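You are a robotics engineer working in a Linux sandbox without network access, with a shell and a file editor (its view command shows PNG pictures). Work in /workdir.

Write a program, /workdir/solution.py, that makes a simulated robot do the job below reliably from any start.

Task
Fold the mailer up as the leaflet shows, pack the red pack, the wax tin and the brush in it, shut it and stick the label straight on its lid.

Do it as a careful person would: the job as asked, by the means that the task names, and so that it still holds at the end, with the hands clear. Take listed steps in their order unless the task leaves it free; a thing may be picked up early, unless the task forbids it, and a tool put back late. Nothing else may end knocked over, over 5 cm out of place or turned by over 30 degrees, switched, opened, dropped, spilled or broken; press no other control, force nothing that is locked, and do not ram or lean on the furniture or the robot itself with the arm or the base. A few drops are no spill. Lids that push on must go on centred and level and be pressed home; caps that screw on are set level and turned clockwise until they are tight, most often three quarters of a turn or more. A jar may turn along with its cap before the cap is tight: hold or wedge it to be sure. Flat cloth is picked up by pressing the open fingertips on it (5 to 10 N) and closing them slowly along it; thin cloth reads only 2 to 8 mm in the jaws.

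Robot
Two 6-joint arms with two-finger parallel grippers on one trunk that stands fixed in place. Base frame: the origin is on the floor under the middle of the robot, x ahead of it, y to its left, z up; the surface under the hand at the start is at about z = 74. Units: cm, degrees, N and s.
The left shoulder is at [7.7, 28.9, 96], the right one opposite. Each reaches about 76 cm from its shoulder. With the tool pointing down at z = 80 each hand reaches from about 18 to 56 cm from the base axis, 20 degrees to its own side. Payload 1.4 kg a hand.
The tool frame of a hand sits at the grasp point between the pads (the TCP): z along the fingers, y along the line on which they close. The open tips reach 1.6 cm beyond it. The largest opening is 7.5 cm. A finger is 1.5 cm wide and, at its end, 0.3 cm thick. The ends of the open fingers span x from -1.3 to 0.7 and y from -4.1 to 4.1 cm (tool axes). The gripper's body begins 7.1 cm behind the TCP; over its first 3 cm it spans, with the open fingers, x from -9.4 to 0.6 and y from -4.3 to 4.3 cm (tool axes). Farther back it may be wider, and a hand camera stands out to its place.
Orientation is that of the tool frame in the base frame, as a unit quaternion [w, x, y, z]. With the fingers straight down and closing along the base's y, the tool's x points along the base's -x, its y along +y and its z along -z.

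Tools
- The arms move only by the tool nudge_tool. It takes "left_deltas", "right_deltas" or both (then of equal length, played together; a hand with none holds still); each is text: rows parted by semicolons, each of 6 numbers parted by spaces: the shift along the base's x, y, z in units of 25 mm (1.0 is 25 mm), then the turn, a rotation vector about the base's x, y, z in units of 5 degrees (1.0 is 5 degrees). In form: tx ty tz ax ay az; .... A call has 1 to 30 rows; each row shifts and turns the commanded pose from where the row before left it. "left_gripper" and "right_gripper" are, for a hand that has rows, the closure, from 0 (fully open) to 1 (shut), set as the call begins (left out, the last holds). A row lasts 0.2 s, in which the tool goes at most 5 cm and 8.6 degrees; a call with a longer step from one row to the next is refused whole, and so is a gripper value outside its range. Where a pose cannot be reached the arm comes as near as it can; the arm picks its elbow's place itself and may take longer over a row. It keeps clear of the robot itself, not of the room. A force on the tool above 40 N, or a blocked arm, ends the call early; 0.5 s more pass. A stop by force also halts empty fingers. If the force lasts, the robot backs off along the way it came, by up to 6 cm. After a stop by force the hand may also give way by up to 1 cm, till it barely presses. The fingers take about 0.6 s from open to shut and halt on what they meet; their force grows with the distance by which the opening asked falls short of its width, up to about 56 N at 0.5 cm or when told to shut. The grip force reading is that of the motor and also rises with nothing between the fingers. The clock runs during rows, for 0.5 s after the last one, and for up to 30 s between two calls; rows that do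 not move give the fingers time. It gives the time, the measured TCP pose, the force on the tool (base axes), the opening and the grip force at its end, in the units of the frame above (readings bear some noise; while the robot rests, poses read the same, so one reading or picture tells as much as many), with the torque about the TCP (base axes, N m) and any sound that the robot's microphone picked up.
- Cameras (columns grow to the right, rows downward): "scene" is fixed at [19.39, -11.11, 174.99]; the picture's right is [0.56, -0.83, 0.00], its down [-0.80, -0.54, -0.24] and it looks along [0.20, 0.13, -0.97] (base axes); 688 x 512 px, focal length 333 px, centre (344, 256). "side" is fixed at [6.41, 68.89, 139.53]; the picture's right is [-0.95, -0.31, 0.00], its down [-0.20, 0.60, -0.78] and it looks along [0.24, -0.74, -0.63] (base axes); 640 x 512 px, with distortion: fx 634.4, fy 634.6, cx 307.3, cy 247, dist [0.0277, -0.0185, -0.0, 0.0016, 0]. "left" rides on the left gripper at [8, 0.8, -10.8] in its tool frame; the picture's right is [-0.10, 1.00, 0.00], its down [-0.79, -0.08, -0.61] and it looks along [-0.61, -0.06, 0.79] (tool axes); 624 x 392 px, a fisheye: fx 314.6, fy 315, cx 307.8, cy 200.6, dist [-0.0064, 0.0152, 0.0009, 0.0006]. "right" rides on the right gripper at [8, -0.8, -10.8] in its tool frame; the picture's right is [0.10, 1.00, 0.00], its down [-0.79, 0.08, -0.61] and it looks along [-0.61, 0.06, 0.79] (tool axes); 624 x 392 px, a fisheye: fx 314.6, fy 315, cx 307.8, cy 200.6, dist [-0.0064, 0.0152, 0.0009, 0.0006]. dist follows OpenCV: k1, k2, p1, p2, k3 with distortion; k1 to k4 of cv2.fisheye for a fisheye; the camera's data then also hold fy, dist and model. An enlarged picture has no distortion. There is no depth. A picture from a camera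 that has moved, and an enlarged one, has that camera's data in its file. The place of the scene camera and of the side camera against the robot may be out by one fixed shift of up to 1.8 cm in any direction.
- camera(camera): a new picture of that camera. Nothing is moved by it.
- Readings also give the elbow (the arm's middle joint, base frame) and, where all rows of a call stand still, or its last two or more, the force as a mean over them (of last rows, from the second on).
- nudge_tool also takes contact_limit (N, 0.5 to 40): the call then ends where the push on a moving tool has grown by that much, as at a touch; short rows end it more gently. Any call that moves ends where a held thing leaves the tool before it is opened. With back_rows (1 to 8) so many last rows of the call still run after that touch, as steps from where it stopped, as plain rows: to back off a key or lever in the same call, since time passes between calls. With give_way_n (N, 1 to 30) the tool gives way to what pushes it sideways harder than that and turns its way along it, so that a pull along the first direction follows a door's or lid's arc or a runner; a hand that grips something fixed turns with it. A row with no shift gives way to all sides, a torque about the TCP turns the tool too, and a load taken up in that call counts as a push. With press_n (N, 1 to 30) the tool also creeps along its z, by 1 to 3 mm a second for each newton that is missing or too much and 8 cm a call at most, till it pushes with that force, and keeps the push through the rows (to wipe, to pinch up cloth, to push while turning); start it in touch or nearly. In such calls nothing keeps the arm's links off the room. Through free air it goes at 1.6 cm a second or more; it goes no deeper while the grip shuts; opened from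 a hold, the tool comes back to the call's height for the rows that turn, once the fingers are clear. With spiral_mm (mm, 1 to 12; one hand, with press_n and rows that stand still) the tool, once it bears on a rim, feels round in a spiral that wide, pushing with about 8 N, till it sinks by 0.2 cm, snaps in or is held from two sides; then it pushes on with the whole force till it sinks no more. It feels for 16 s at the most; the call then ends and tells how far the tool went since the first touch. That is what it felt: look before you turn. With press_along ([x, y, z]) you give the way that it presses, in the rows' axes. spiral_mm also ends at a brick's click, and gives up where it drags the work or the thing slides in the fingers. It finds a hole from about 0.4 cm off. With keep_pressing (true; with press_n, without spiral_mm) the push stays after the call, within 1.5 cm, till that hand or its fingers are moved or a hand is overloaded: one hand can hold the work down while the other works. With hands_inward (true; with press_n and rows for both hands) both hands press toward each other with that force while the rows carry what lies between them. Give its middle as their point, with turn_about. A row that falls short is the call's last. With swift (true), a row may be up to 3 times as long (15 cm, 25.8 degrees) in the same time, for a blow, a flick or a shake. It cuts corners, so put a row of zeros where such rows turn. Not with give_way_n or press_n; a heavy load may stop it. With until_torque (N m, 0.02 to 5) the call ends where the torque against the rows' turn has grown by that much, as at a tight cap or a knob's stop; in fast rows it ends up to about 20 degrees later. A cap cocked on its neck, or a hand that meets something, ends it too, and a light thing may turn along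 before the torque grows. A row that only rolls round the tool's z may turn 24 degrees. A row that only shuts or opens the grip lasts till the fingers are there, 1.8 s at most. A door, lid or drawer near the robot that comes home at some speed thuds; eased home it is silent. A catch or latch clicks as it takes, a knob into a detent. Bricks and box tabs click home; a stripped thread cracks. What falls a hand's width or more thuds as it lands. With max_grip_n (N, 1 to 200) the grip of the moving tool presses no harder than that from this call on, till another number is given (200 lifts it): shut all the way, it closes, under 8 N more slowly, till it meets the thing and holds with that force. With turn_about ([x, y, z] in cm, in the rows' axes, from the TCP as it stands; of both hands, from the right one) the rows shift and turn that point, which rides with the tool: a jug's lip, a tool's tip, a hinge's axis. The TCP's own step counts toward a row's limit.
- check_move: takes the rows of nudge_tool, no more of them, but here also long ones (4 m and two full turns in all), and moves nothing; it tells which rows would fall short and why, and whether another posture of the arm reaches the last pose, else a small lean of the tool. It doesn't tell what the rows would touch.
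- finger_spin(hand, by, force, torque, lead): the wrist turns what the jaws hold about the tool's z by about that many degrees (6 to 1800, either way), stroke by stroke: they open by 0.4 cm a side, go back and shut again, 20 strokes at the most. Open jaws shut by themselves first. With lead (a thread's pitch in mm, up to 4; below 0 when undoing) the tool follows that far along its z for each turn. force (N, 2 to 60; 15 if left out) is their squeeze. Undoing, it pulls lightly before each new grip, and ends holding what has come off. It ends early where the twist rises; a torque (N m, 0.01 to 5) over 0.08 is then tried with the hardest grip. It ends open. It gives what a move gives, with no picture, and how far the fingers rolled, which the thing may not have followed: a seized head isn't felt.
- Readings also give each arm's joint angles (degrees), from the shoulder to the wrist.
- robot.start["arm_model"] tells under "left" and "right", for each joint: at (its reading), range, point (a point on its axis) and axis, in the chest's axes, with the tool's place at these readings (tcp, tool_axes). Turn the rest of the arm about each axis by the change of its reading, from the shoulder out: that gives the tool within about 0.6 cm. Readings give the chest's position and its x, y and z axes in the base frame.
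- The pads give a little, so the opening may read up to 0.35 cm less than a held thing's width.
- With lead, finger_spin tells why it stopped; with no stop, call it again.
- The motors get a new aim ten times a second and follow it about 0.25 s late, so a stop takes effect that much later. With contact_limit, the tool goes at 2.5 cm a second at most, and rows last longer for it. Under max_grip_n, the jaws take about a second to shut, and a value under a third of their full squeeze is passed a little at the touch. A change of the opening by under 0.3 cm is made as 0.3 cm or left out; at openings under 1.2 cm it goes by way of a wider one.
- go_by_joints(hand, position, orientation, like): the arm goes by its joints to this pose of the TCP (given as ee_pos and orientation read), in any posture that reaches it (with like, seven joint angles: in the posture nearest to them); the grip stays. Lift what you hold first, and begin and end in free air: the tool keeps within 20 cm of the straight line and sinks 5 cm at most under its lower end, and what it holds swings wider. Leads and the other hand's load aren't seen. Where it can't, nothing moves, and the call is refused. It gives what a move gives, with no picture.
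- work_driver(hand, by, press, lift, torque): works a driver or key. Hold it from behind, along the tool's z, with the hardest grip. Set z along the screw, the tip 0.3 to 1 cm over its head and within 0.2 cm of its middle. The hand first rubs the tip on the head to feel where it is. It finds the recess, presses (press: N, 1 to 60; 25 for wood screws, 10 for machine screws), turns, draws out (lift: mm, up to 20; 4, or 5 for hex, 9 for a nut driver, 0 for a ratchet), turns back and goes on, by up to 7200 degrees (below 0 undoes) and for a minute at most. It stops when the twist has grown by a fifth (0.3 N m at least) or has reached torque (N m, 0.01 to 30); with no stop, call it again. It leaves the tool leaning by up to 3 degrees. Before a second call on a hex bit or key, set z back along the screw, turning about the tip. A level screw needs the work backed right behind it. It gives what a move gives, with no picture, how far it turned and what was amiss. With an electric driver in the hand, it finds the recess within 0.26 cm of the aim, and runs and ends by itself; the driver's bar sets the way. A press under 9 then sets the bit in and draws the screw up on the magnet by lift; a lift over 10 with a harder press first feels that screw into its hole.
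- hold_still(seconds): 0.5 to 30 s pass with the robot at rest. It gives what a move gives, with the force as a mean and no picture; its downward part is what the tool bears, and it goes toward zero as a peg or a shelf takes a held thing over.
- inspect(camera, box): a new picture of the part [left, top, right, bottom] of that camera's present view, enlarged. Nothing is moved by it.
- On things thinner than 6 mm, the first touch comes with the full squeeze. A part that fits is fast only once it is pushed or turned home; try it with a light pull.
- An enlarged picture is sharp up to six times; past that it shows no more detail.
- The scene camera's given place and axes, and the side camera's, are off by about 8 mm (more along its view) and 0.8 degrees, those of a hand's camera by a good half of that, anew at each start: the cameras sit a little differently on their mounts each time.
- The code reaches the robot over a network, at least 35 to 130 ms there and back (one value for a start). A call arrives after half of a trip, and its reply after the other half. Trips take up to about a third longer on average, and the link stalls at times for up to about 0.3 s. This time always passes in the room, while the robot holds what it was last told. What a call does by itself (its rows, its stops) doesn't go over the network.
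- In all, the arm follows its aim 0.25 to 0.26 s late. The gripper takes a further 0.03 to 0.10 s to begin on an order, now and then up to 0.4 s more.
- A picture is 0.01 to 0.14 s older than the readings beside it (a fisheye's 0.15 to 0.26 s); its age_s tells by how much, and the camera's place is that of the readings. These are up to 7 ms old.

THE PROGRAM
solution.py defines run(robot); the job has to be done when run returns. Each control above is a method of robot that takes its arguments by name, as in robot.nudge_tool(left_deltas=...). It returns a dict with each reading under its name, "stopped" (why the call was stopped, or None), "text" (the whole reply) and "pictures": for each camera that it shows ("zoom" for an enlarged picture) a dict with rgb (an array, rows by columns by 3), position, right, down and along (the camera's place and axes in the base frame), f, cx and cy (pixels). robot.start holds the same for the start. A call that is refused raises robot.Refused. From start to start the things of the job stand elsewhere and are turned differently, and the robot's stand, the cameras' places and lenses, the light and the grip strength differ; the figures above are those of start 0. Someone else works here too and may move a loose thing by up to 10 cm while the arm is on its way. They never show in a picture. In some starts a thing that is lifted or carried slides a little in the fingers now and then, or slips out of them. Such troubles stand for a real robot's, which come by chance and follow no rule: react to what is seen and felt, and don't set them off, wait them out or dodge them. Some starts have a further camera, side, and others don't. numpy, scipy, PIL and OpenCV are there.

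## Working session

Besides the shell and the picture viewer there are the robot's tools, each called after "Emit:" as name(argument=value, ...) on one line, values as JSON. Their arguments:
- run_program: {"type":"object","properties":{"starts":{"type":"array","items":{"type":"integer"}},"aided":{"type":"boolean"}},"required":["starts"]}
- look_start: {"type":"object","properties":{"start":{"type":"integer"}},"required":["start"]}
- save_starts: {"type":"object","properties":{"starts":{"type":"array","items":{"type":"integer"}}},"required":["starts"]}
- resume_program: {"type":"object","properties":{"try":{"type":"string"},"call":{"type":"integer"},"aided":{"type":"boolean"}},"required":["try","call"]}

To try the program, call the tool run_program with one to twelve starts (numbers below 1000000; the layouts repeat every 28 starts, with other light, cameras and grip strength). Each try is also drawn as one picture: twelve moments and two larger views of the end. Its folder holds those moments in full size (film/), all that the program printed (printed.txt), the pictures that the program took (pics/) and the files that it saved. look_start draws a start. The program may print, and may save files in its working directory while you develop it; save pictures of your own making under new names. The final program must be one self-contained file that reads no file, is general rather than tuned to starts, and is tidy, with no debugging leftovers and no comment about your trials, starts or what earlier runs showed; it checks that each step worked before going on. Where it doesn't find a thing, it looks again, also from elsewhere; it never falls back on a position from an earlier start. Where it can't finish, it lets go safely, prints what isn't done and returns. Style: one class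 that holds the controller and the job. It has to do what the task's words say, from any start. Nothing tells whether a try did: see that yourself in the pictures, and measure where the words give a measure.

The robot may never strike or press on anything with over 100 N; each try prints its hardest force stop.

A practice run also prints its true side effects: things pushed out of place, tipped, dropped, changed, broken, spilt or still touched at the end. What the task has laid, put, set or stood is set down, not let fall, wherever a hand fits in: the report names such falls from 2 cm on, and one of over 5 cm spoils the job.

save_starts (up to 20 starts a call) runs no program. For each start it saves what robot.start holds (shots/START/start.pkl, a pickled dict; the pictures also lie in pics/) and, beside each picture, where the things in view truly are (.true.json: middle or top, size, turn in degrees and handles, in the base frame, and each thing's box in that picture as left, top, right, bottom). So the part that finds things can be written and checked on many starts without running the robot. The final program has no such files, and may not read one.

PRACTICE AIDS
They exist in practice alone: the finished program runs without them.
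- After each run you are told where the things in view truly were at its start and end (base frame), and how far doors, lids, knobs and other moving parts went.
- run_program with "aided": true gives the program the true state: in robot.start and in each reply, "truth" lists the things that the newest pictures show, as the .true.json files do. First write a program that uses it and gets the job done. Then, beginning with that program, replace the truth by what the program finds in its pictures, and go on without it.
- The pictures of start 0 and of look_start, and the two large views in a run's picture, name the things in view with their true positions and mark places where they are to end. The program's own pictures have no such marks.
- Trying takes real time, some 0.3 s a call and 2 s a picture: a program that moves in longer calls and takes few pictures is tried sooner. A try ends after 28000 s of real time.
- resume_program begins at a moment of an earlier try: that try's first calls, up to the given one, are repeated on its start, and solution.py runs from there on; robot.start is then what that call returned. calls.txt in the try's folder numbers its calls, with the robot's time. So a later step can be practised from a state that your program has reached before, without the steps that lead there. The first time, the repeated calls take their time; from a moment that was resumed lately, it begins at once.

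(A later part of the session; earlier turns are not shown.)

View /workdir/tmp/a.png

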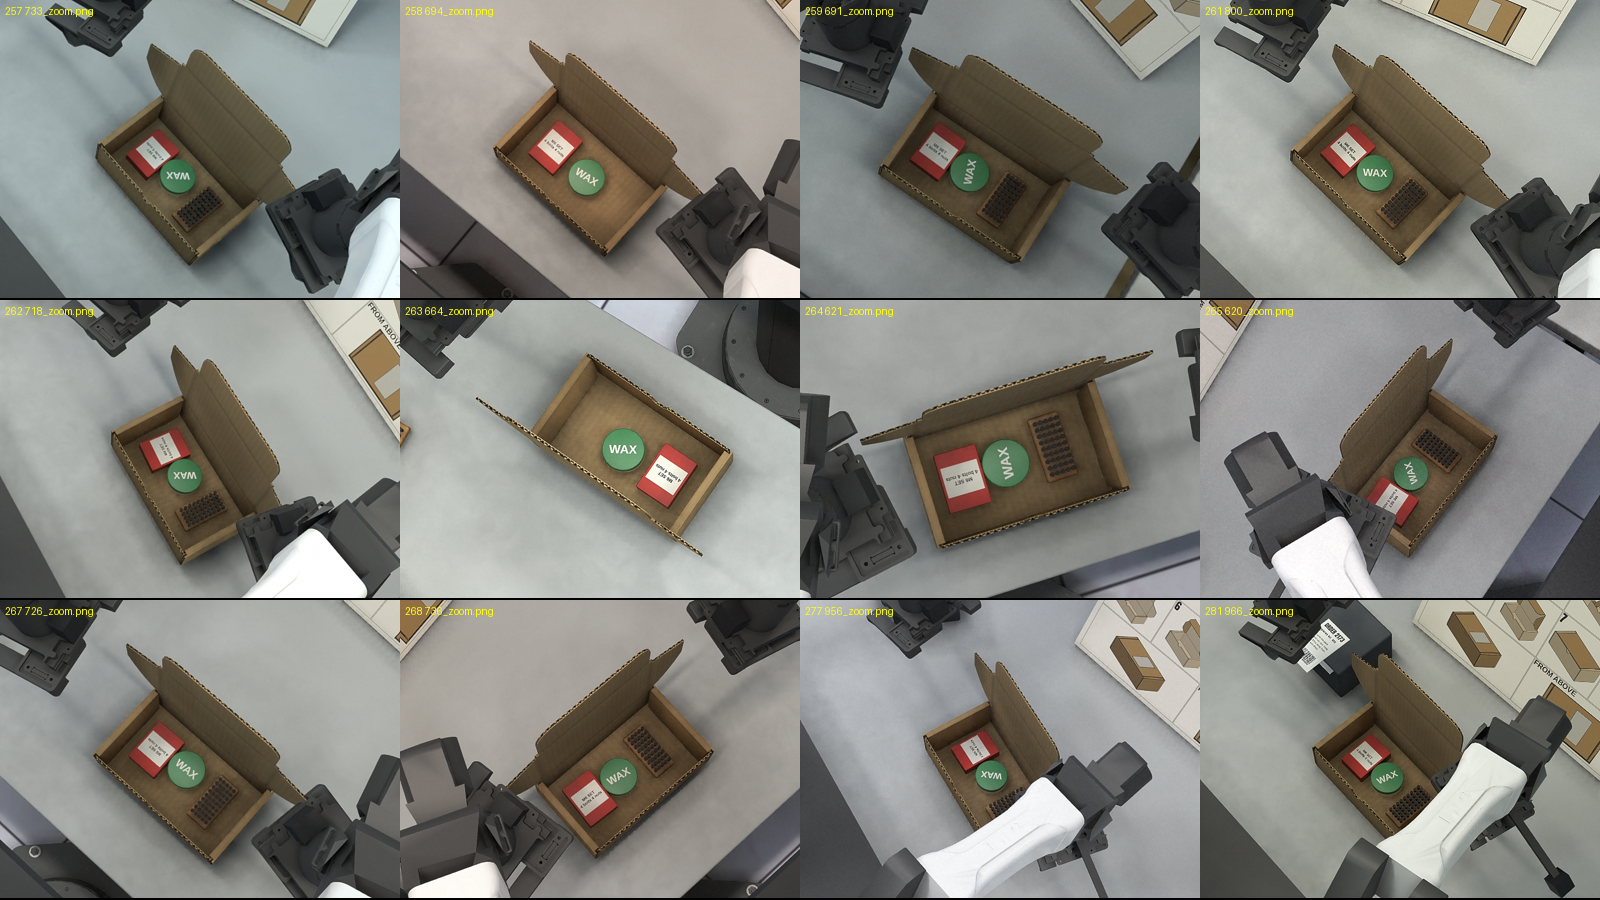

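View /workdir/tmp/b.png

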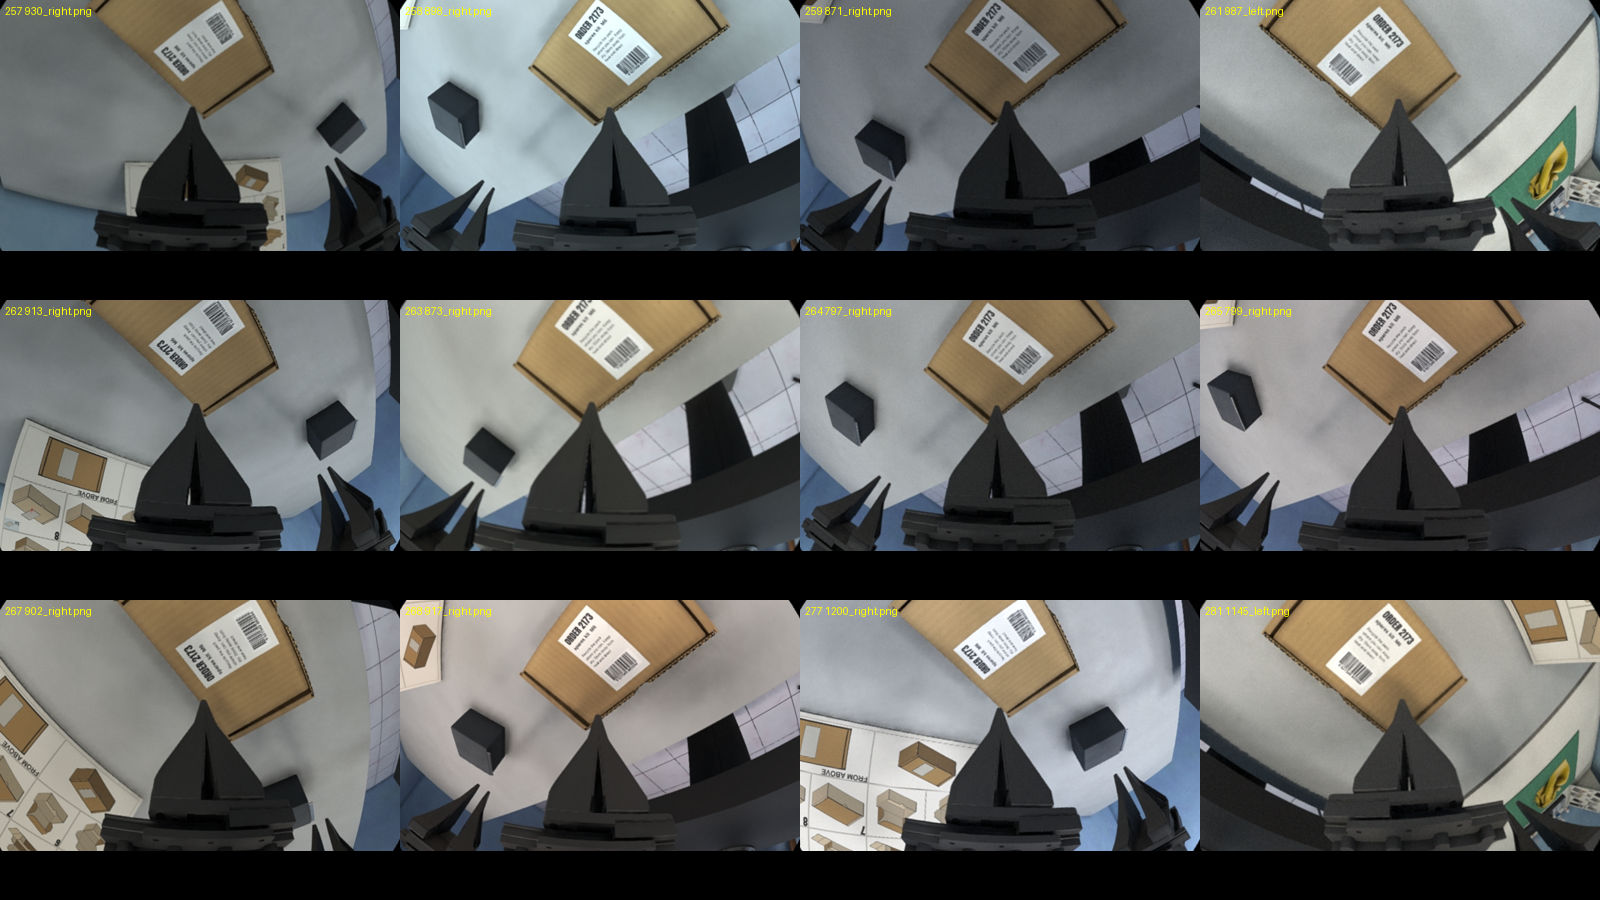

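Emit:
run_program(starts=[269,270,271,272,273,274,275,276,278,279,280,282])

```text
start 269: the program ran to its end; ended at 1609 s after 903 calls; force stops 0; side effects: none; picture: runs/160_start269/film.png
truly, at the start (base frame, cm): mailer middle [32.8, 17.3, 74.1], turned -73.0 degrees; red pack middle [42.9, -16.6, 74.8], turned 66.0 degrees; mailer inside top [33.2, 17.4, 74.3], turned -73.0 degrees; wax tin middle [50.8, -2.6, 74.8], turned -151.0 degrees; brush middle [51.4, -17.9, 74.9], turned 176.0 degrees; label middle [46.1, 45.8, 81.5], turned -92.0 degrees; mailer back wall middle [41.3, 19.9, 74.1], turned to -0.0 degrees (shut 90.0, open 0.0); mailer left outer wall middle [29.1, 29.7, 74.1], turned to -0.0 degrees (shut 90.0, open 0.0); mailer left back ear middle [37.6, 31.3, 74.1], turned to 0.0 degrees (shut 90.0, open 0.0); mailer front wall middle [24.4, 14.8, 74.1], turned to 0.0 degrees (shut 90.0, open 0.0); mailer left wall top middle [28.1, 33.1, 74.1], turned to 0.0 degrees (shut 90.0, open 0.0); mailer left front ear middle [21.1, 26.3, 74.1], turned to -0.0 degrees (shut 90.0, open 0.0); mailer lid middle [49.5, 22.4, 74.1], turned to -0.0 degrees (shut 90.0, open 0.0); mailer left inner wall middle [27.1, 36.4, 74.1], turned to 0.0 degrees (shut 90.0, open 0.0); mailer right outer wall middle [36.6, 4.9, 74.1], turned to -0.0 degrees (shut 90.0, open 0.0); mailer right back ear middle [44.6, 8.3, 74.1], turned to 0.0 degrees (shut 90.0, open 0.0)
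truly, at the end (base frame, cm): mailer middle [42.0, -5.9, 74.1], turned -89.0 degrees; red pack middle [42.2, -0.7, 75.1], turned 92.0 degrees; mailer inside top [42.4, -5.9, 74.3], turned -89.0 degrees; wax tin middle [42.6, -5.5, 75.1], turned 160.0 degrees; brush middle [42.2, -10.8, 75.2], turned -89.0 degrees; label middle [41.8, -5.5, 80.4], turned -89.0 degrees; label feeder middle [50.1, 45.7, 77.7], turned -92.0 degrees; mailer right wall top middle [42.2, -15.4, 80.5], turned to 85.9 degrees (shut 90.0, open 0.0); mailer right front ear middle [39.0, -15.5, 77.2], turned to 89.5 degrees (shut 90.0, open 0.0); mailer right outer wall middle [42.2, -15.8, 77.3], turned to 89.6 degrees (shut 90.0, open 0.0); mailer right inner wall middle [42.2, -15.1, 77.4], turned to 93.5 degrees (shut 90.0, open 0.0); mailer right lid wing middle [42.3, -14.1, 78.0], turned to 103.3 degrees (shut 90.0, open 0.0); mailer right back ear middle [45.3, -15.4, 77.1], turned to 89.5 degrees (shut 90.0, open 0.0); mailer lid middle [42.1, -5.9, 80.2], turned to 91.2 degrees (shut 90.0, open 0.0); mailer front wall middle [36.4, -6.0, 77.3], turned to 89.2 degrees (shut 90.0, open 0.0); mailer tuck flap middle [36.7, -6.0, 77.2], turned to 88.4 degrees (shut 90.0, open 0.0)
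truly, parts that move: mailer back wall turns from 90 (shut) to 0 (open) degrees: -0 at the start, -0 to 91.2 on the way, 91.2 at the end; mailer left outer wall turns from 90 (shut) to 0 (open) degrees: -0 at the start, -0 to 90.5 on the way, 89.6 at the end; mailer left back ear turns from 90 (shut) to 0 (open) degrees: 0 at the start, 0 to 170.5 on the way, 89.5 at the end; mailer front wall turns from 90 (shut) to 0 (open) degrees: 0 at the start, 0 to 151.7 on the way, 89.2 at the end; mailer left wall top turns from 90 (shut) to 0 (open) degrees: 0 at the start, 0 to 99.3 on the way, 84.7 at the end; mailer left front ear turns from 90 (shut) to 0 (open) degrees: -0 at the start, -47.4 to 172 on the way, 89.5 at the end; mailer lid turns from 90 (shut) to 0 (open) degrees: -0 at the start, -0.5 to 91.4 on the way, 91.2 at the end; mailer left inner wall turns from 90 (shut) to 0 (open) degrees: 0 at the start, 0 to 105 on the way, 94.6 at the end

start 270: the program ran to its end; ended at 1815 s after 1040 calls; force stops 0; side effects: none; picture: runs/160_start270/film.png
truly, at the start (base frame, cm): mailer middle [22.3, -2.9, 74.1], turned -100.0 degrees; red pack middle [41.8, -22.2, 74.8], turned 131.0 degrees; mailer inside top [22.7, -2.9, 74.3], turned -100.0 degrees; wax tin middle [30.6, -28.8, 74.8], turned 38.0 degrees; brush middle [40.4, -34.5, 74.9], turned -9.0 degrees; label middle [39.9, 27.7, 81.5], turned -55.0 degrees; mailer left outer wall middle [24.6, 9.9, 74.1], turned to -0.0 degrees (shut 90.0, open 0.0); mailer left back ear middle [32.9, 7.4, 74.1], turned to 0.0 degrees (shut 90.0, open 0.0); mailer left wall top middle [25.2, 13.4, 74.1], turned to 0.0 degrees (shut 90.0, open 0.0); mailer back wall middle [31.0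, -4.4, 74.1], turned to -0.0 degrees (shut 90.0, open 0.0); mailer left inner wall middle [25.8, 16.7, 74.1], turned to 0.0 degrees (shut 90.0, open 0.0); mailer left front ear middle [15.9, 10.5, 74.1], turned to -0.0 degrees (shut 90.0, open 0.0); mailer front wall middle [13.6, -1.3, 74.1], turned to 0.0 degrees (shut 90.0, open 0.0); mailer left lid wing middle [41.4, 4.9, 74.1], turned to 0.0 degrees (shut 90.0, open 0.0); mailer right lid wing middle [37.6, -16.8, 74.1], turned to 0.0 degrees (shut 90.0, open 0.0); mailer right back ear middle [28.7, -16.2, 74.1], turned to 0.0 degrees (shut 90.0, open 0.0)
truly, at the end (base frame, cm): mailer middle [41.7, -6.5, 74.1], turned -90.0 degrees; red pack middle [40.5, -1.2, 75.1], turned 92.0 degrees; mailer inside top [42.1, -6.5, 74.3], turned -90.0 degrees; wax tin middle [42.2, -6.0, 75.1], turned -72.0 degrees; brush middle [41.9, -11.2, 75.2], turned -89.0 degrees; label middle [41.9, -6.9, 80.5], turned -88.0 degrees; label feeder middle [43.2, 30.1, 77.7], turned -55.0 degrees; mailer right wall top middle [41.6, -16.0, 80.5], turned to 82.9 degrees (shut 90.0, open 0.0); mailer right front ear middle [38.5, -15.9, 77.2], turned to 89.5 degrees (shut 90.0, open 0.0); mailer right outer wall middle [41.6, -16.3, 77.3], turned to 89.6 degrees (shut 90.0, open 0.0); mailer right inner wall middle [41.6, -15.6, 77.4], turned to 96.4 degrees (shut 90.0, open 0.0); mailer right lid wing middle [41.7, -14.6, 78.0], turned to 103.2 degrees (shut 90.0, open 0.0); mailer right back ear middle [44.7, -16.0, 77.1], turned to 89.5 degrees (shut 90.0, open 0.0); mailer lid middle [41.7, -6.5, 80.2], turned to 91.2 degrees (shut 90.0, open 0.0); mailer front wall middle [36.0, -6.4, 77.3], turned to 89.2 degrees (shut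 90.0, open 0.0); mailer tuck flap middle [36.3, -6.4, 77.2], turned to 88.4 degrees (shut 90.0, open 0.0)
truly, parts that move: mailer left outer wall turns from 90 (shut) to 0 (open) degrees: -0 at the start, -0 to 90.4 on the way, 89.6 at the end; mailer left back ear turns from 90 (shut) to 0 (open) degrees: 0 at the start, -0.1 to 171.8 on the way, 89.5 at the end; mailer left wall top turns from 90 (shut) to 0 (open) degrees: 0 at the start, -0.2 to 99.4 on the way, 84.1 at the end; mailer back wall turns from 90 (shut) to 0 (open) degrees: -0 at the start, -0 to 91.2 on the way, 91.2 at the end; mailer left inner wall turns from 90 (shut) to 0 (open) degrees: 0 at the start, 0 to 107.2 on the way, 95.2 at the end; mailer left front ear turns from 90 (shut) to 0 (open) degrees: -0 at the start, -33 to 172 on the way, 89.5 at the end; mailer front wall turns from 90 (shut) to 0 (open) degrees: 0 at the start, 0 to 148.3 on the way, 89.2 at the end; mailer left lid wing turns from 90 (shut) to 0 (open) degrees: 0 at the start, 0 to 172 on the way, 97.6 at the end

start 271: the program ran to its end; ended at 1849 s after 1032 calls; force stops 0; side effects: none; picture: runs/160_start271/film.png
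truly, at the start (base frame, cm): mailer middle [30.0, 9.5, 74.1], turned -110.0 degrees; red pack middle [18.6, -20.8, 74.8], turned -38.0 degrees; mailer inside top [30.4, 9.4, 74.3], turned -110.0 degrees; wax tin middle [48.4, -14.6, 74.8], turned -97.0 degrees; brush middle [33.6, -24.1, 74.9], turned -30.0 degrees; label middle [26.1, 44.2, 81.5], turned -85.0 degrees; mailer left outer wall middle [34.5, 21.8, 74.1], turned to -0.0 degrees (shut 90.0, open 0.0); mailer left back ear middle [42.3, 17.8, 74.1], turned to 0.0 degrees (shut 90.0, open 0.0); mailer right back ear middle [34.1, -4.7, 74.1], turned to 0.0 degrees (shut 90.0, open 0.0); mailer right inner wall middle [23.2, -9.2, 74.1], turned to 0.0 degrees (shut 90.0, open 0.0); mailer left wall top middle [35.7, 25.0, 74.1], turned to 0.0 degrees (shut 90.0, open 0.0); mailer right wall top middle [24.4, -6.0, 74.1], turned to 0.0 degrees (shut 90.0, open 0.0); mailer right outer wall middle [25.6, -2.7, 74.1], turned to -0.0 degrees (shut 90.0, open 0.0); mailer back wall middle [38.3, 6.5, 74.1], turned to -0.0 degrees (shut 90.0, open 0.0); mailer left inner wall middle [36.9, 28.2, 74.1], turned to 0.0 degrees (shut 90.0, open 0.0); mailer left front ear middle [26.0, 23.8, 74.1], turned to -0.0 degrees (shut 90.0, open 0.0)
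truly, at the end (base frame, cm): mailer middle [44.1, -6.5, 74.1], turned -107.0 degrees; mailer inside top [44.5, -6.6, 74.3], turned -107.0 degrees; wax tin middle [44.4, -6.1, 75.1], turned -116.0 degrees; brush middle [42.9, -11.3, 75.2], turned -108.0 degrees; label middle [44.5, -6.4, 80.4], turned -106.0 degrees; label feeder middle [30.1, 44.6, 77.7], turned -85.0 degrees; mailer right wall top middle [41.4, -15.6, 80.4], turned to 90.9 degrees (shut 90.0, open 0.0); mailer right outer wall middle [41.3, -15.9, 77.3], turned to 89.6 degrees (shut 90.0, open 0.0); mailer right inner wall middle [41.5, -15.2, 77.3], turned to 88.5 degrees (shut 90.0, open 0.0); mailer right back ear middle [44.3, -16.5, 77.1], turned to 89.5 degrees (shut 90.0, open 0.0); mailer right lid wing middle [41.9, -14.3, 78.0], turned to 103.2 degrees (shut 90.0, open 0.0); mailer lid middle [44.2, -6.5, 80.2], turned to 91.2 degrees (shut 90.0, open 0.0); mailer front wall middle [38.7, -4.8, 77.3], turned to 89.2 degrees (shut 90.0, open 0.0); mailer tuck flap middle [39.0, -4.9, 77.2], turned to 88.4 degrees (shut 90.0, open 0.0); mailer back wall middle [49.5, -8.1, 77.3], turned to 91.2 degrees (shut 90.0, open 0.0); mailer left front ear middle [43.8, 3.6, 77.2], turned to 89.5 degrees (shut 90.0, open 0.0)
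truly, parts that move: mailer left outer wall turns from 90 (shut) to 0 (open) degrees: -0 at the start, -0 to 90.4 on the way, 89.6 at the end; mailer left back ear turns from 90 (shut) to 0 (open) degrees: 0 at the start, 0 to 170.5 on the way, 89.5 at the end; mailer right back ear turns from 90 (shut) to 0 (open) degrees: 0 at the start, 0 to 169.6 on the way, 89.5 at the end; mailer right inner wall turns from 90 (shut) to 0 (open) degrees: 0 at the start, 0 to 98.1 on the way, 88.5 at the end; mailer left wall top turns from 90 (shut) to 0 (open) degrees: 0 at the start, 0 to 99.5 on the way, 89.2 at the end; mailer right wall top turns from 90 (shut) to 0 (open) degrees: 0 at the start, 0 to 98.8 on the way, 90.9 at the end; mailer right outer wall turns from 90 (shut) to 0 (open) degrees: -0 at the start, -0 to 90.5 on the way, 89.6 at the end; mailer back wall turns from 90 (shut) to 0 (open) degrees: -0 at the start, -0 to 92.4 on the way, 91.2 at the end

start 272: the program ran to its end; ended at 1476 s after 825 calls; force stops 0; side effects: none; picture: runs/160_start272/film.png
truly, at the start (base frame, cm): mailer middle [37.8, 13.5, 74.1], turned -96.0 degrees; red pack middle [40.6, -23.8, 74.8], turned 87.0 degrees; mailer inside top [38.2, 13.4, 74.3], turned -96.0 degrees; wax tin middle [25.3, -16.5, 74.8], turned 71.0 degrees; brush middle [52.8, -10.7, 74.9], turned 165.0 degrees; label middle [47.8, 43.6, 81.5], turned -81.0 degrees; mailer right inner wall middle [35.6, -6.3, 74.1], turned to 0.0 degrees (shut 90.0, open 0.0); mailer right wall top middle [36.0, -2.9, 74.1], turned to 0.0 degrees (shut 90.0, open 0.0); mailer front wall middle [29.0, 14.4, 74.1], turned to 0.0 degrees (shut 90.0, open 0.0); mailer right outer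 wall middle [36.4, 0.5, 74.1], turned to -0.0 degrees (shut 90.0, open 0.0); mailer left front ear middle [30.4, 26.3, 74.1], turned to -0.0 degrees (shut 90.0, open 0.0); mailer right front ear middle [27.9, 2.4, 74.1], turned to -0.0 degrees (shut 90.0, open 0.0); mailer left outer wall middle [39.1, 26.4, 74.1], turned to -0.0 degrees (shut 90.0, open 0.0); mailer right back ear middle [45.1, 0.6, 74.1], turned to 0.0 degrees (shut 90.0, open 0.0); mailer left wall top middle [39.5, 29.8, 74.1], turned to 0.0 degrees (shut 90.0, open 0.0); mailer back wall middle [46.5, 12.5, 74.1], turned to -0.0 degrees (shut 90.0, open 0.0)
truly, at the end (base frame, cm): mailer middle [40.3, -4.3, 74.1], turned -88.0 degrees; mailer inside top [40.7, -4.3, 74.3], turned -88.0 degrees; wax tin middle [40.7, -3.6, 75.1], turned -9.0 degrees; brush middle [40.9, -9.1, 75.2], turned 92.0 degrees; label middle [40.5, -5.0, 80.4], turned -88.0 degrees; label feeder middle [51.8, 44.3, 77.7], turned -81.0 degrees; mailer right wall top middle [40.7, -13.8, 80.5], turned to 85.9 degrees (shut 90.0, open 0.0); mailer right front ear middle [37.5, -13.9, 77.2], turned to 89.5 degrees (shut 90.0, open 0.0); mailer right outer wall middle [40.7, -14.1, 77.3], turned to 89.6 degrees (shut 90.0, open 0.0); mailer right inner wall middle [40.7, -13.4, 77.4], turned to 93.4 degrees (shut 90.0, open 0.0); mailer right lid wing middle [40.7, -12.5, 78.0], turned to 103.2 degrees (shut 90.0, open 0.0); mailer right back ear middle [43.8, -13.7, 77.1], turned to 89.5 degrees (shut 90.0, open 0.0); mailer lid middle [40.4, -4.3, 80.2], turned to 91.2 degrees (shut 90.0, open 0.0); mailer left wall top middle [40.0, 5.2, 80.5], turned to 86.2 degrees (shut 90.0, open 0.0); mailer front wall middle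 [34.6, -4.5, 77.3], turned to 89.2 degrees (shut 90.0, open 0.0); mailer tuck flap middle [34.9, -4.5, 77.2], turned to 88.4 degrees (shut 90.0, open 0.0)
truly, parts that move: mailer right inner wall turns from 90 (shut) to 0 (open) degrees: 0 at the start, 0 to 105.6 on the way, 93.4 at the end; mailer right wall top turns from 90 (shut) to 0 (open) degrees: 0 at the start, 0 to 99.6 on the way, 85.9 at the end; mailer front wall turns from 90 (shut) to 0 (open) degrees: 0 at the start, 0 to 148.7 on the way, 89.2 at the end; mailer right outer wall turns from 90 (shut) to 0 (open) degrees: -0 at the start, -0.1 to 90.5 on the way, 89.6 at the end; mailer left front ear turns from 90 (shut) to 0 (open) degrees: -0 at the start, -28.2 to 172 on the way, 89.5 at the end; mailer right front ear turns from 90 (shut) to 0 (open) degrees: -0 at the start, -28.2 to 172 on the way, 89.5 at the end; mailer left outer wall turns from 90 (shut) to 0 (open) degrees: -0 at the start, -0 to 90.5 on the way, 89.6 at the end; mailer right back ear turns from 90 (shut) to 0 (open) degrees: 0 at the start, 0 to 169.6 on the way, 89.5 at the end

start 273: the program ran to its end; ended at 1357 s after 784 calls; force stops 0; side effects: none; picture: runs/160_start273/film.png
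truly, at the start (base frame, cm): mailer middle [37.6, 8.9, 74.1], turned -116.0 degrees; red pack middle [53.5, -22.2, 74.8], turned 12.0 degrees; mailer inside top [38.0, 8.7, 74.3], turned -116.0 degrees; wax tin middle [36.9, -20.5, 74.8], turned -5.0 degrees; brush middle [25.3, -22.8, 74.9], turned 103.0 degrees; label middle [49.2, 37.7, 81.5], turned -97.0 degrees; mailer left front ear middle [35.2, 23.5, 74.1], turned to -0.0 degrees (shut 90.0, open 0.0); mailer front wall middle [29.8, 12.8, 74.1], turned to 0.0 degrees (shut 90.0, open 0.0); mailer left outer wall middle [43.4, 20.5, 74.1], turned to -0.0 degrees (shut 90.0, open 0.0); mailer right inner wall middle [28.8, -9.0, 74.1], turned to 0.0 degrees (shut 90.0, open 0.0); mailer left wall top middle [45.0, 23.6, 74.1], turned to 0.0 degrees (shut 90.0, open 0.0); mailer right wall top middle [30.3, -5.9, 74.1], turned to 0.0 degrees (shut 90.0, open 0.0); mailer right back ear middle [40.1, -5.7, 74.1], turned to 0.0 degrees (shut 90.0, open 0.0); mailer left inner wall middle [46.5, 26.7, 74.1], turned to 0.0 degrees (shut 90.0, open 0.0); mailer right outer wall middle [31.8, -2.8, 74.1], turned to -0.0 degrees (shut 90.0, open 0.0); mailer left back ear middle [50.7, 15.8, 74.1], turned to 0.0 degrees (shut 90.0, open 0.0)
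truly, at the end (base frame, cm): mailer middle [40.9, -5.5, 74.1], turned -90.0 degrees; red pack middle [41.0, -0.2, 75.1], turned -86.0 degrees; mailer inside top [41.3, -5.5, 74.3], turned -90.0 degrees; wax tin middle [41.5, -5.1, 75.1], turned -51.0 degrees; brush middle [41.4, -10.4, 75.2], turned 90.0 degrees; label middle [40.9, -5.1, 80.4], turned -91.0 degrees; label feeder middle [53.2, 37.2, 77.7], turned -97.0 degrees; mailer right wall top middle [41.0, -15.0, 80.5], turned to 81.8 degrees (shut 90.0, open 0.0); mailer right front ear middle [37.8, -15.0, 77.2], turned to 89.5 degrees (shut 90.0, open 0.0); mailer right outer wall middle [41.0, -15.3, 77.3], turned to 89.6 degrees (shut 90.0, open 0.0); mailer right inner wall middle [41.0, -14.6, 77.4], turned to 97.4 degrees (shut 90.0, open 0.0); mailer right lid wing middle [41.0, -13.6, 78.0], turned to 103.3 degrees (shut 90.0, open 0.0); mailer right back ear middle [44.0, -15.0, 77.1], turned to 89.5 degrees (shut 90.0, open 0.0); mailer lid middle [40.9, -5.5, 80.2], turned to 91.2 degrees (shut 90.0, open 0.0); mailer front wall middle [35.2, -5.5, 77.3], turned to 89.2 degrees (shut 90.0, open 0.0); mailer tuck flap middle [35.5, -5.5, 77.2], turned to 88.4 degrees (shut 90.0, open 0.0)
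truly, parts that move: mailer left front ear turns from 90 (shut) to 0 (open) degrees: -0 at the start, -27.9 to 172 on the way, 89.5 at the end; mailer front wall turns from 90 (shut) to 0 (open) degrees: 0 at the start, 0 to 146.9 on the way, 89.2 at the end; mailer left outer wall turns from 90 (shut) to 0 (open) degrees: -0 at the start, -0 to 90.4 on the way, 89.6 at the end; mailer right inner wall turns from 90 (shut) to 0 (open) degrees: 0 at the start, 0 to 99.8 on the way, 97.4 at the end; mailer left wall top turns from 90 (shut) to 0 (open) degrees: 0 at the start, 0 to 98.6 on the way, 80.4 at the end; mailer right wall top turns from 90 (shut) to 0 (open) degrees: 0 at the start, -0.2 to 99.4 on the way, 81.8 at the end; mailer right back ear turns from 90 (shut) to 0 (open) degrees: 0 at the start, 0 to 172 on the way, 89.5 at the end; mailer left inner wall turns from 90 (shut) to 0 (open) degrees: 0 at the start, 0 to 106.4 on the way, 98.8 at the end

start 274: the program ran to its end; ended at 1436 s after 803 calls; force stops 0; side effects: none; picture: runs/160_start274/film.png
truly, at the start (base frame, cm): mailer middle [31.2, 8.6, 74.1], turned -83.0 degrees; red pack middle [46.2, -12.9, 74.8], turned 59.0 degrees; mailer inside top [31.6, 8.6, 74.3], turned -83.0 degrees; wax tin middle [41.7, -23.3, 74.8], turned -41.0 degrees; brush middle [66.6, -11.0, 74.9], turned 88.0 degrees; label middle [38.3, 40.2, 81.5], turned -92.0 degrees; mailer right inner wall middle [33.6, -11.2, 74.1], turned to 0.0 degrees (shut 90.0, open 0.0); mailer right wall top middle [33.2, -7.8, 74.1], turned to 0.0 degrees (shut 90.0, open 0.0); mailer right outer wall middle [32.8, -4.3, 74.1], turned to -0.0 degrees (shut 90.0, open 0.0); mailer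 right front ear middle [24.1, -4.4, 74.1], turned to -0.0 degrees (shut 90.0, open 0.0); mailer right back ear middle [41.3, -2.3, 74.1], turned to 0.0 degrees (shut 90.0, open 0.0); mailer left outer wall middle [29.6, 21.5, 74.1], turned to -0.0 degrees (shut 90.0, open 0.0); mailer left front ear middle [21.1, 19.4, 74.1], turned to -0.0 degrees (shut 90.0, open 0.0); mailer left wall top middle [29.2, 24.9, 74.1], turned to 0.0 degrees (shut 90.0, open 0.0); mailer front wall middle [22.5, 7.5, 74.1], turned to -0.0 degrees (shut 90.0, open 0.0); mailer left back ear middle [38.3, 21.5, 74.1], turned to 0.0 degrees (shut 90.0, open 0.0)
truly, at the end (base frame, cm): mailer middle [40.8, -4.4, 74.1], turned -90.0 degrees; red pack middle [41.0, 0.8, 75.1], turned 93.0 degrees; mailer inside top [41.2, -4.4, 74.3], turned -90.0 degrees; wax tin middle [41.3, -4.0, 75.1], turned -53.0 degrees; brush middle [40.8, -9.3, 75.2], turned 89.0 degrees; label middle [41.6, -4.4, 80.4], turned -91.0 degrees; label feeder middle [42.3, 40.1, 77.7], turned -92.0 degrees; mailer right wall top middle [40.7, -13.9, 80.5], turned to 81.4 degrees (shut 90.0, open 0.0); mailer right front ear middle [37.6, -13.9, 77.2], turned to 89.5 degrees (shut 90.0, open 0.0); mailer right outer wall middle [40.7, -14.2, 77.3], turned to 89.6 degrees (shut 90.0, open 0.0); mailer right inner wall middle [40.7, -13.5, 77.5], turned to 97.8 degrees (shut 90.0, open 0.0); mailer right lid wing middle [40.8, -12.6, 78.0], turned to 103.3 degrees (shut 90.0, open 0.0); mailer right back ear middle [43.8, -13.9, 77.1], turned to 89.5 degrees (shut 90.0, open 0.0); mailer left wall top middle [40.8, 5.1, 80.5], turned to 80.3 degrees (shut 90.0, open 0.0); mailer left front ear middle [37.6, 5.1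, 77.2], turned to 89.5 degrees (shut 90.0, open 0.0); mailer left outer wall middle [40.8, 5.5, 77.3], turned to 89.6 degrees (shut 90.0, open 0.0)
truly, parts that move: mailer right inner wall turns from 90 (shut) to 0 (open) degrees: 0 at the start, 0 to 109.1 on the way, 97.8 at the end; mailer right wall top turns from 90 (shut) to 0 (open) degrees: 0 at the start, 0 to 99.4 on the way, 81.4 at the end; mailer right outer wall turns from 90 (shut) to 0 (open) degrees: -0 at the start, -0 to 90.4 on the way, 89.6 at the end; mailer right front ear turns from 90 (shut) to 0 (open) degrees: -0 at the start, -29 to 172 on the way, 89.5 at the end; mailer right back ear turns from 90 (shut) to 0 (open) degrees: 0 at the start, 0 to 169.2 on the way, 89.5 at the end; mailer left outer wall turns from 90 (shut) to 0 (open) degrees: -0 at the start, -0 to 90.5 on the way, 89.6 at the end; mailer left front ear turns from 90 (shut) to 0 (open) degrees: -0 at the start, -29 to 172 on the way, 89.5 at the end; mailer left wall top turns from 90 (shut) to 0 (open) degrees: 0 at the start, 0 to 99 on the way, 80.3 at the end

start 275: the program ran to its end; ended at 1643 s after 940 calls; force stops 0; side effects: none; picture: runs/160_start275/film.png
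truly, at the start (base frame, cm): mailer middle [29.3, 5.1, 74.1], turned -56.0 degrees; red pack middle [31.7, -28.9, 74.8], turned -30.0 degrees; mailer inside top [29.7, 5.3, 74.3], turned -56.0 degrees; wax tin middle [52.5, -10.0, 74.8], turned 54.0 degrees; brush middle [52.7, -21.7, 74.9], turned 120.0 degrees; label middle [29.0, 35.7, 81.5], turned -79.0 degrees; mailer right front ear middle [29.0, -9.7, 74.1], turned to -0.0 degrees (shut 90.0, open 0.0); mailer left back ear middle [29.7, 19.9, 74.1], turned to 0.0 degrees (shut 90.0, open 0.0); mailer back wall middle [36.6, 10.1, 74.1], turned to -0.0 degrees (shut 90.0, open 0.0); mailer left outer wall middle [22.0, 15.8, 74.1], turned to -0.0 degrees (shut 90.0, open 0.0); mailer right wall top middle [38.7, -8.5, 74.1], turned to 0.0 degrees (shut 90.0, open 0.0); mailer right outer wall middle [36.7, -5.6, 74.1], turned to -0.0 degrees (shut 90.0, open 0.0); mailer right inner wall middle [40.6, -11.3, 74.1], turned to 0.0 degrees (shut 90.0, open 0.0); mailer left wall top middle [20.0, 18.7, 74.1], turned to 0.0 degrees (shut 90.0, open 0.0); mailer left lid wing middle [37.5, 24.1, 74.1], turned to 0.0 degrees (shut 90.0, open 0.0); mailer lid middle [43.7, 15.0, 74.1], turned to -0.0 degrees (shut 90.0, open 0.0)
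truly, at the end (base frame, cm): mailer middle [42.7, -6.3, 74.1], turned -91.0 degrees; red pack middle [42.9, -1.1, 75.1], turned -89.0 degrees; mailer inside top [43.1, -6.3, 74.3], turned -91.0 degrees; wax tin middle [43.2, -5.9, 75.1], turned 19.0 degrees; brush middle [42.9, -11.2, 75.2], turned 88.0 degrees; label middle [42.3, -6.4, 80.4], turned -92.0 degrees; label feeder middle [33.0, 36.5, 77.7], turned -79.0 degrees; mailer right wall top middle [42.5, -15.8, 80.5], turned to 81.8 degrees (shut 90.0, open 0.0); mailer right front ear middle [39.3, -15.8, 77.2], turned to 89.5 degrees (shut 90.0, open 0.0); mailer right outer wall middle [42.5, -16.2, 77.3], turned to 89.6 degrees (shut 90.0, open 0.0); mailer right inner wall middle [42.5, -15.5, 77.4], turned to 97.5 degrees (shut 90.0, open 0.0); mailer right lid wing middle [42.6, -14.5, 78.0], turned to 103.3 degrees (shut 90.0, open 0.0); mailer right back ear middle [45.6, -15.9, 77.1], turned to 89.5 degrees (shut 90.0, open 0.0); mailer lid middle [42.7, -6.3, 80.2], turned to 91.2 degrees (shut 90.0, open 0.0); mailer front wall middle [37.0, -6.2, 77.3], turned to 89.2 degrees (shut 90.0, open 0.0); mailer tuck flap middle [37.3, -6.2, 77.2], turned to 88.3 degrees (shut 90.0, open 0.0)
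truly, parts that move: mailer right front ear turns from 90 (shut) to 0 (open) degrees: -0 at the start, -21.4 to 172 on the way, 89.5 at the end; mailer left back ear turns from 90 (shut) to 0 (open) degrees: 0 at the start, 0 to 170.7 on the way, 89.5 at the end; mailer back wall turns from 90 (shut) to 0 (open) degrees: -0 at the start, -0 to 92.4 on the way, 91.2 at the end; mailer left outer wall turns from 90 (shut) to 0 (open) degrees: -0 at the start, -0 to 90.4 on the way, 89.6 at the end; mailer right wall top turns from 90 (shut) to 0 (open) degrees: 0 at the start, 0 to 98.7 on the way, 81.8 at the end; mailer right outer wall turns from 90 (shut) to 0 (open) degrees: -0 at the start, -0.1 to 90.5 on the way, 89.6 at the end; mailer right inner wall turns from 90 (shut) to 0 (open) degrees: 0 at the start, 0 to 100.2 on the way, 97.5 at the end; mailer left wall top turns from 90 (shut) to 0 (open) degrees: 0 at the start, 0 to 99.5 on the way, 80.2 at the end

start 276: the program ran to its end; ended at 1632 s after 930 calls; force stops 0; side effects: none; picture: runs/160_start276/film.png
truly, at the start (base frame, cm): mailer middle [29.9, 1.1, 74.1], turned -86.0 degrees; red pack middle [40.4, -26.3, 74.8], turned 82.0 degrees; mailer inside top [30.3, 1.1, 74.3], turned -86.0 degrees; wax tin middle [48.4, -21.0, 74.8], turned -97.0 degrees; brush middle [62.2, -14.6, 74.9], turned 41.0 degrees; label middle [48.5, 38.0, 81.5], turned -58.0 degrees; mailer left outer wall middle [29.0, 14.0, 74.1], turned to -0.0 degrees (shut 90.0, open 0.0); mailer right inner wall middle [31.3, -18.8, 74.1], turned to 0.0 degrees (shut 90.0, open 0.0); mailer left back ear middle [37.7, 13.6, 74.1], turned to 0.0 degrees (shut 90.0, open 0.0); mailer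 left wall top middle [28.8, 17.5, 74.1], turned to 0.0 degrees (shut 90.0, open 0.0); mailer right wall top middle [31.1, -15.4, 74.1], turned to 0.0 degrees (shut 90.0, open 0.0); mailer right outer wall middle [30.8, -11.9, 74.1], turned to -0.0 degrees (shut 90.0, open 0.0); mailer left inner wall middle [28.5, 20.9, 74.1], turned to 0.0 degrees (shut 90.0, open 0.0); mailer left front ear middle [20.5, 12.4, 74.1], turned to -0.0 degrees (shut 90.0, open 0.0); mailer back wall middle [38.7, 1.7, 74.1], turned to -0.0 degrees (shut 90.0, open 0.0); mailer right back ear middle [39.4, -10.3, 74.1], turned to 0.0 degrees (shut 90.0, open 0.0)
truly, at the end (base frame, cm): mailer middle [42.3, -6.2, 74.1], turned -88.0 degrees; red pack middle [42.0, -0.9, 75.1], turned 90.0 degrees; brush middle [42.3, -11.1, 75.2], turned 91.0 degrees; label middle [43.1, -6.1, 80.4], turned -86.0 degrees; label feeder middle [52.0, 40.2, 77.7], turned -57.0 degrees; mailer right wall top middle [42.6, -15.7, 80.5], turned to 84.2 degrees (shut 90.0, open 0.0); mailer right outer wall middle [42.6, -16.0, 77.3], turned to 89.6 degrees (shut 90.0, open 0.0); mailer right inner wall middle [42.6, -15.3, 77.4], turned to 95.1 degrees (shut 90.0, open 0.0); mailer right lid wing middle [42.6, -14.4, 78.0], turned to 103.2 degrees (shut 90.0, open 0.0); mailer right back ear middle [45.6, -15.6, 77.1], turned to 89.5 degrees (shut 90.0, open 0.0); mailer lid middle [42.3, -6.2, 80.2], turned to 91.2 degrees (shut 90.0, open 0.0); mailer front wall middle [36.6, -6.4, 77.3], turned to 89.2 degrees (shut 90.0, open 0.0); mailer tuck flap middle [36.9, -6.4, 77.2], turned to 88.4 degrees (shut 90.0, open 0.0); mailer left wall top middle [42.0, 3.3, 80.5], turned to 84.0 degrees (shut 90.0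, open 0.0); mailer back wall middle [47.8, -6.0, 77.3], turned to 91.2 degrees (shut 90.0, open 0.0); mailer left front ear middle [38.8, 3.2, 77.2], turned to 89.5 degrees (shut 90.0, open 0.0)
truly, parts that move: mailer left outer wall turns from 90 (shut) to 0 (open) degrees: -0 at the start, -0 to 90.4 on the way, 89.6 at the end; mailer right inner wall turns from 90 (shut) to 0 (open) degrees: 0 at the start, 0 to 106.1 on the way, 95.1 at the end; mailer left back ear turns from 90 (shut) to 0 (open) degrees: 0 at the start, 0 to 169.6 on the way, 89.5 at the end; mailer left wall top turns from 90 (shut) to 0 (open) degrees: 0 at the start, 0 to 98.2 on the way, 84 at the end; mailer right wall top turns from 90 (shut) to 0 (open) degrees: 0 at the start, 0 to 97.4 on the way, 84.2 at the end; mailer right outer wall turns from 90 (shut) to 0 (open) degrees: -0 at the start, -0 to 90.7 on the way, 89.6 at the end; mailer left inner wall turns from 90 (shut) to 0 (open) degrees: 0 at the start, 0 to 104.1 on the way, 95.3 at the end; mailer left front ear turns from 90 (shut) to 0 (open) degrees: -0 at the start, -19.6 to 172 on the way, 89.5 at the end
Stopped: the label does not lie straight on the lid. Not done: labelling it.

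start 278: the program ran to its end; ended at 1521 s after 840 calls; force stops 0; side effects: none; picture: runs/160_start278/film.png
truly, at the start (base frame, cm): mailer middle [32.8, -0.8, 74.1], turned -68.0 degrees; red pack middle [28.3, -28.4, 74.8], turned 61.0 degrees; mailer inside top [33.1, -0.7, 74.3], turned -68.0 degrees; wax tin middle [61.6, -11.2, 74.8], turned -90.0 degrees; brush middle [53.3, -14.6, 74.9], turned -59.0 degrees; label middle [53.5, 35.7, 81.5], turned -109.0 degrees; mailer left outer wall middle [27.8, 11.2, 74.1], turned to -0.0 degrees (shut 90.0, open 0.0); mailer left wall top middle [26.5, 14.4, 74.1], turned to 0.0 degrees (shut 90.0, open 0.0); mailer left back ear middle [36.2, 13.6, 74.1], turned to 0.0 degrees (shut 90.0, open 0.0); mailer left inner wall middle [25.2, 17.6, 74.1], turned to 0.0 degrees (shut 90.0, open 0.0); mailer left front ear middle [20.2, 7.0, 74.1], turned to -0.0 degrees (shut 90.0, open 0.0); mailer back wall middle [40.9, 2.5, 74.1], turned to -0.0 degrees (shut 90.0, open 0.0); mailer left lid wing middle [44.7, 16.0, 74.1], turned to 0.0 degrees (shut 90.0, open 0.0); mailer front wall middle [24.7, -4.2, 74.1], turned to 0.0 degrees (shut 90.0, open 0.0); mailer right front ear middle [29.3, -15.2, 74.1], turned to -0.0 degrees (shut 90.0, open 0.0); mailer lid middle [48.9, 5.8, 74.1], turned to -0.0 degrees (shut 90.0, open 0.0)
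truly, at the end (base frame, cm): mailer middle [40.6, -6.5, 74.1], turned -90.0 degrees; red pack middle [40.4, -1.2, 75.1], turned 91.0 degrees; mailer inside top [41.0, -6.5, 74.3], turned -90.0 degrees; wax tin middle [40.8, -6.0, 75.1], turned -116.0 degrees; brush middle [40.5, -11.3, 75.2], turned -90.0 degrees; label middle [41.0, -6.0, 80.4], turned -88.0 degrees; mailer right wall top middle [40.6, -16.0, 80.5], turned to 84.1 degrees (shut 90.0, open 0.0); mailer right front ear middle [37.5, -16.0, 77.2], turned to 89.5 degrees (shut 90.0, open 0.0); mailer right outer wall middle [40.7, -16.4, 77.3], turned to 89.6 degrees (shut 90.0, open 0.0); mailer right inner wall middle [40.6, -15.7, 77.4], turned to 95.2 degrees (shut 90.0, open 0.0); mailer right lid wing middle [40.7, -14.7, 78.0], turned to 103.3 degrees (shut 90.0, open 0.0); label feeder middle [57.4, 34.4, 77.7], turned -109.0 degrees; mailer right back ear middle [43.7, -16.0, 77.1], turned to 89.5 degrees (shut 90.0, open 0.0); mailer lid middle [40.6, -6.5, 80.2], turned to 91.2 degrees (shut 90.0, open 0.0); mailer front wall middle [34.9, -6.6, 77.3], turned to 89.2 degrees (shut 90.0, open 0.0); mailer tuck flap middle [35.2, -6.6, 77.2], turned to 88.4 degrees (shut 90.0, open 0.0)
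truly, parts that move: mailer left outer wall turns from 90 (shut) to 0 (open) degrees: -0 at the start, -0 to 90.5 on the way, 89.6 at the end; mailer left wall top turns from 90 (shut) to 0 (open) degrees: 0 at the start, 0 to 99.5 on the way, 81.5 at the end; mailer left back ear turns from 90 (shut) to 0 (open) degrees: 0 at the start, -0.1 to 168.9 on the way, 89.5 at the end; mailer left inner wall turns from 90 (shut) to 0 (open) degrees: 0 at the start, 0 to 99.1 on the way, 97.8 at the end; mailer left front ear turns from 90 (shut) to 0 (open) degrees: -0 at the start, -39.4 to 172 on the way, 89.5 at the end; mailer back wall turns from 90 (shut) to 0 (open) degrees: -0 at the start, -0 to 91.2 on the way, 91.2 at the end; mailer left lid wing turns from 90 (shut) to 0 (open) degrees: 0 at the start, 0 to 172 on the way, 97.5 at the end; mailer front wall turns from 90 (shut) to 0 (open) degrees: 0 at the start, 0 to 149.7 on the way, 89.2 at the end

start 279: the program ran to its end; ended at 1870 s after 1088 calls; force stops 0; side effects: none; picture: runs/160_start279/film.png
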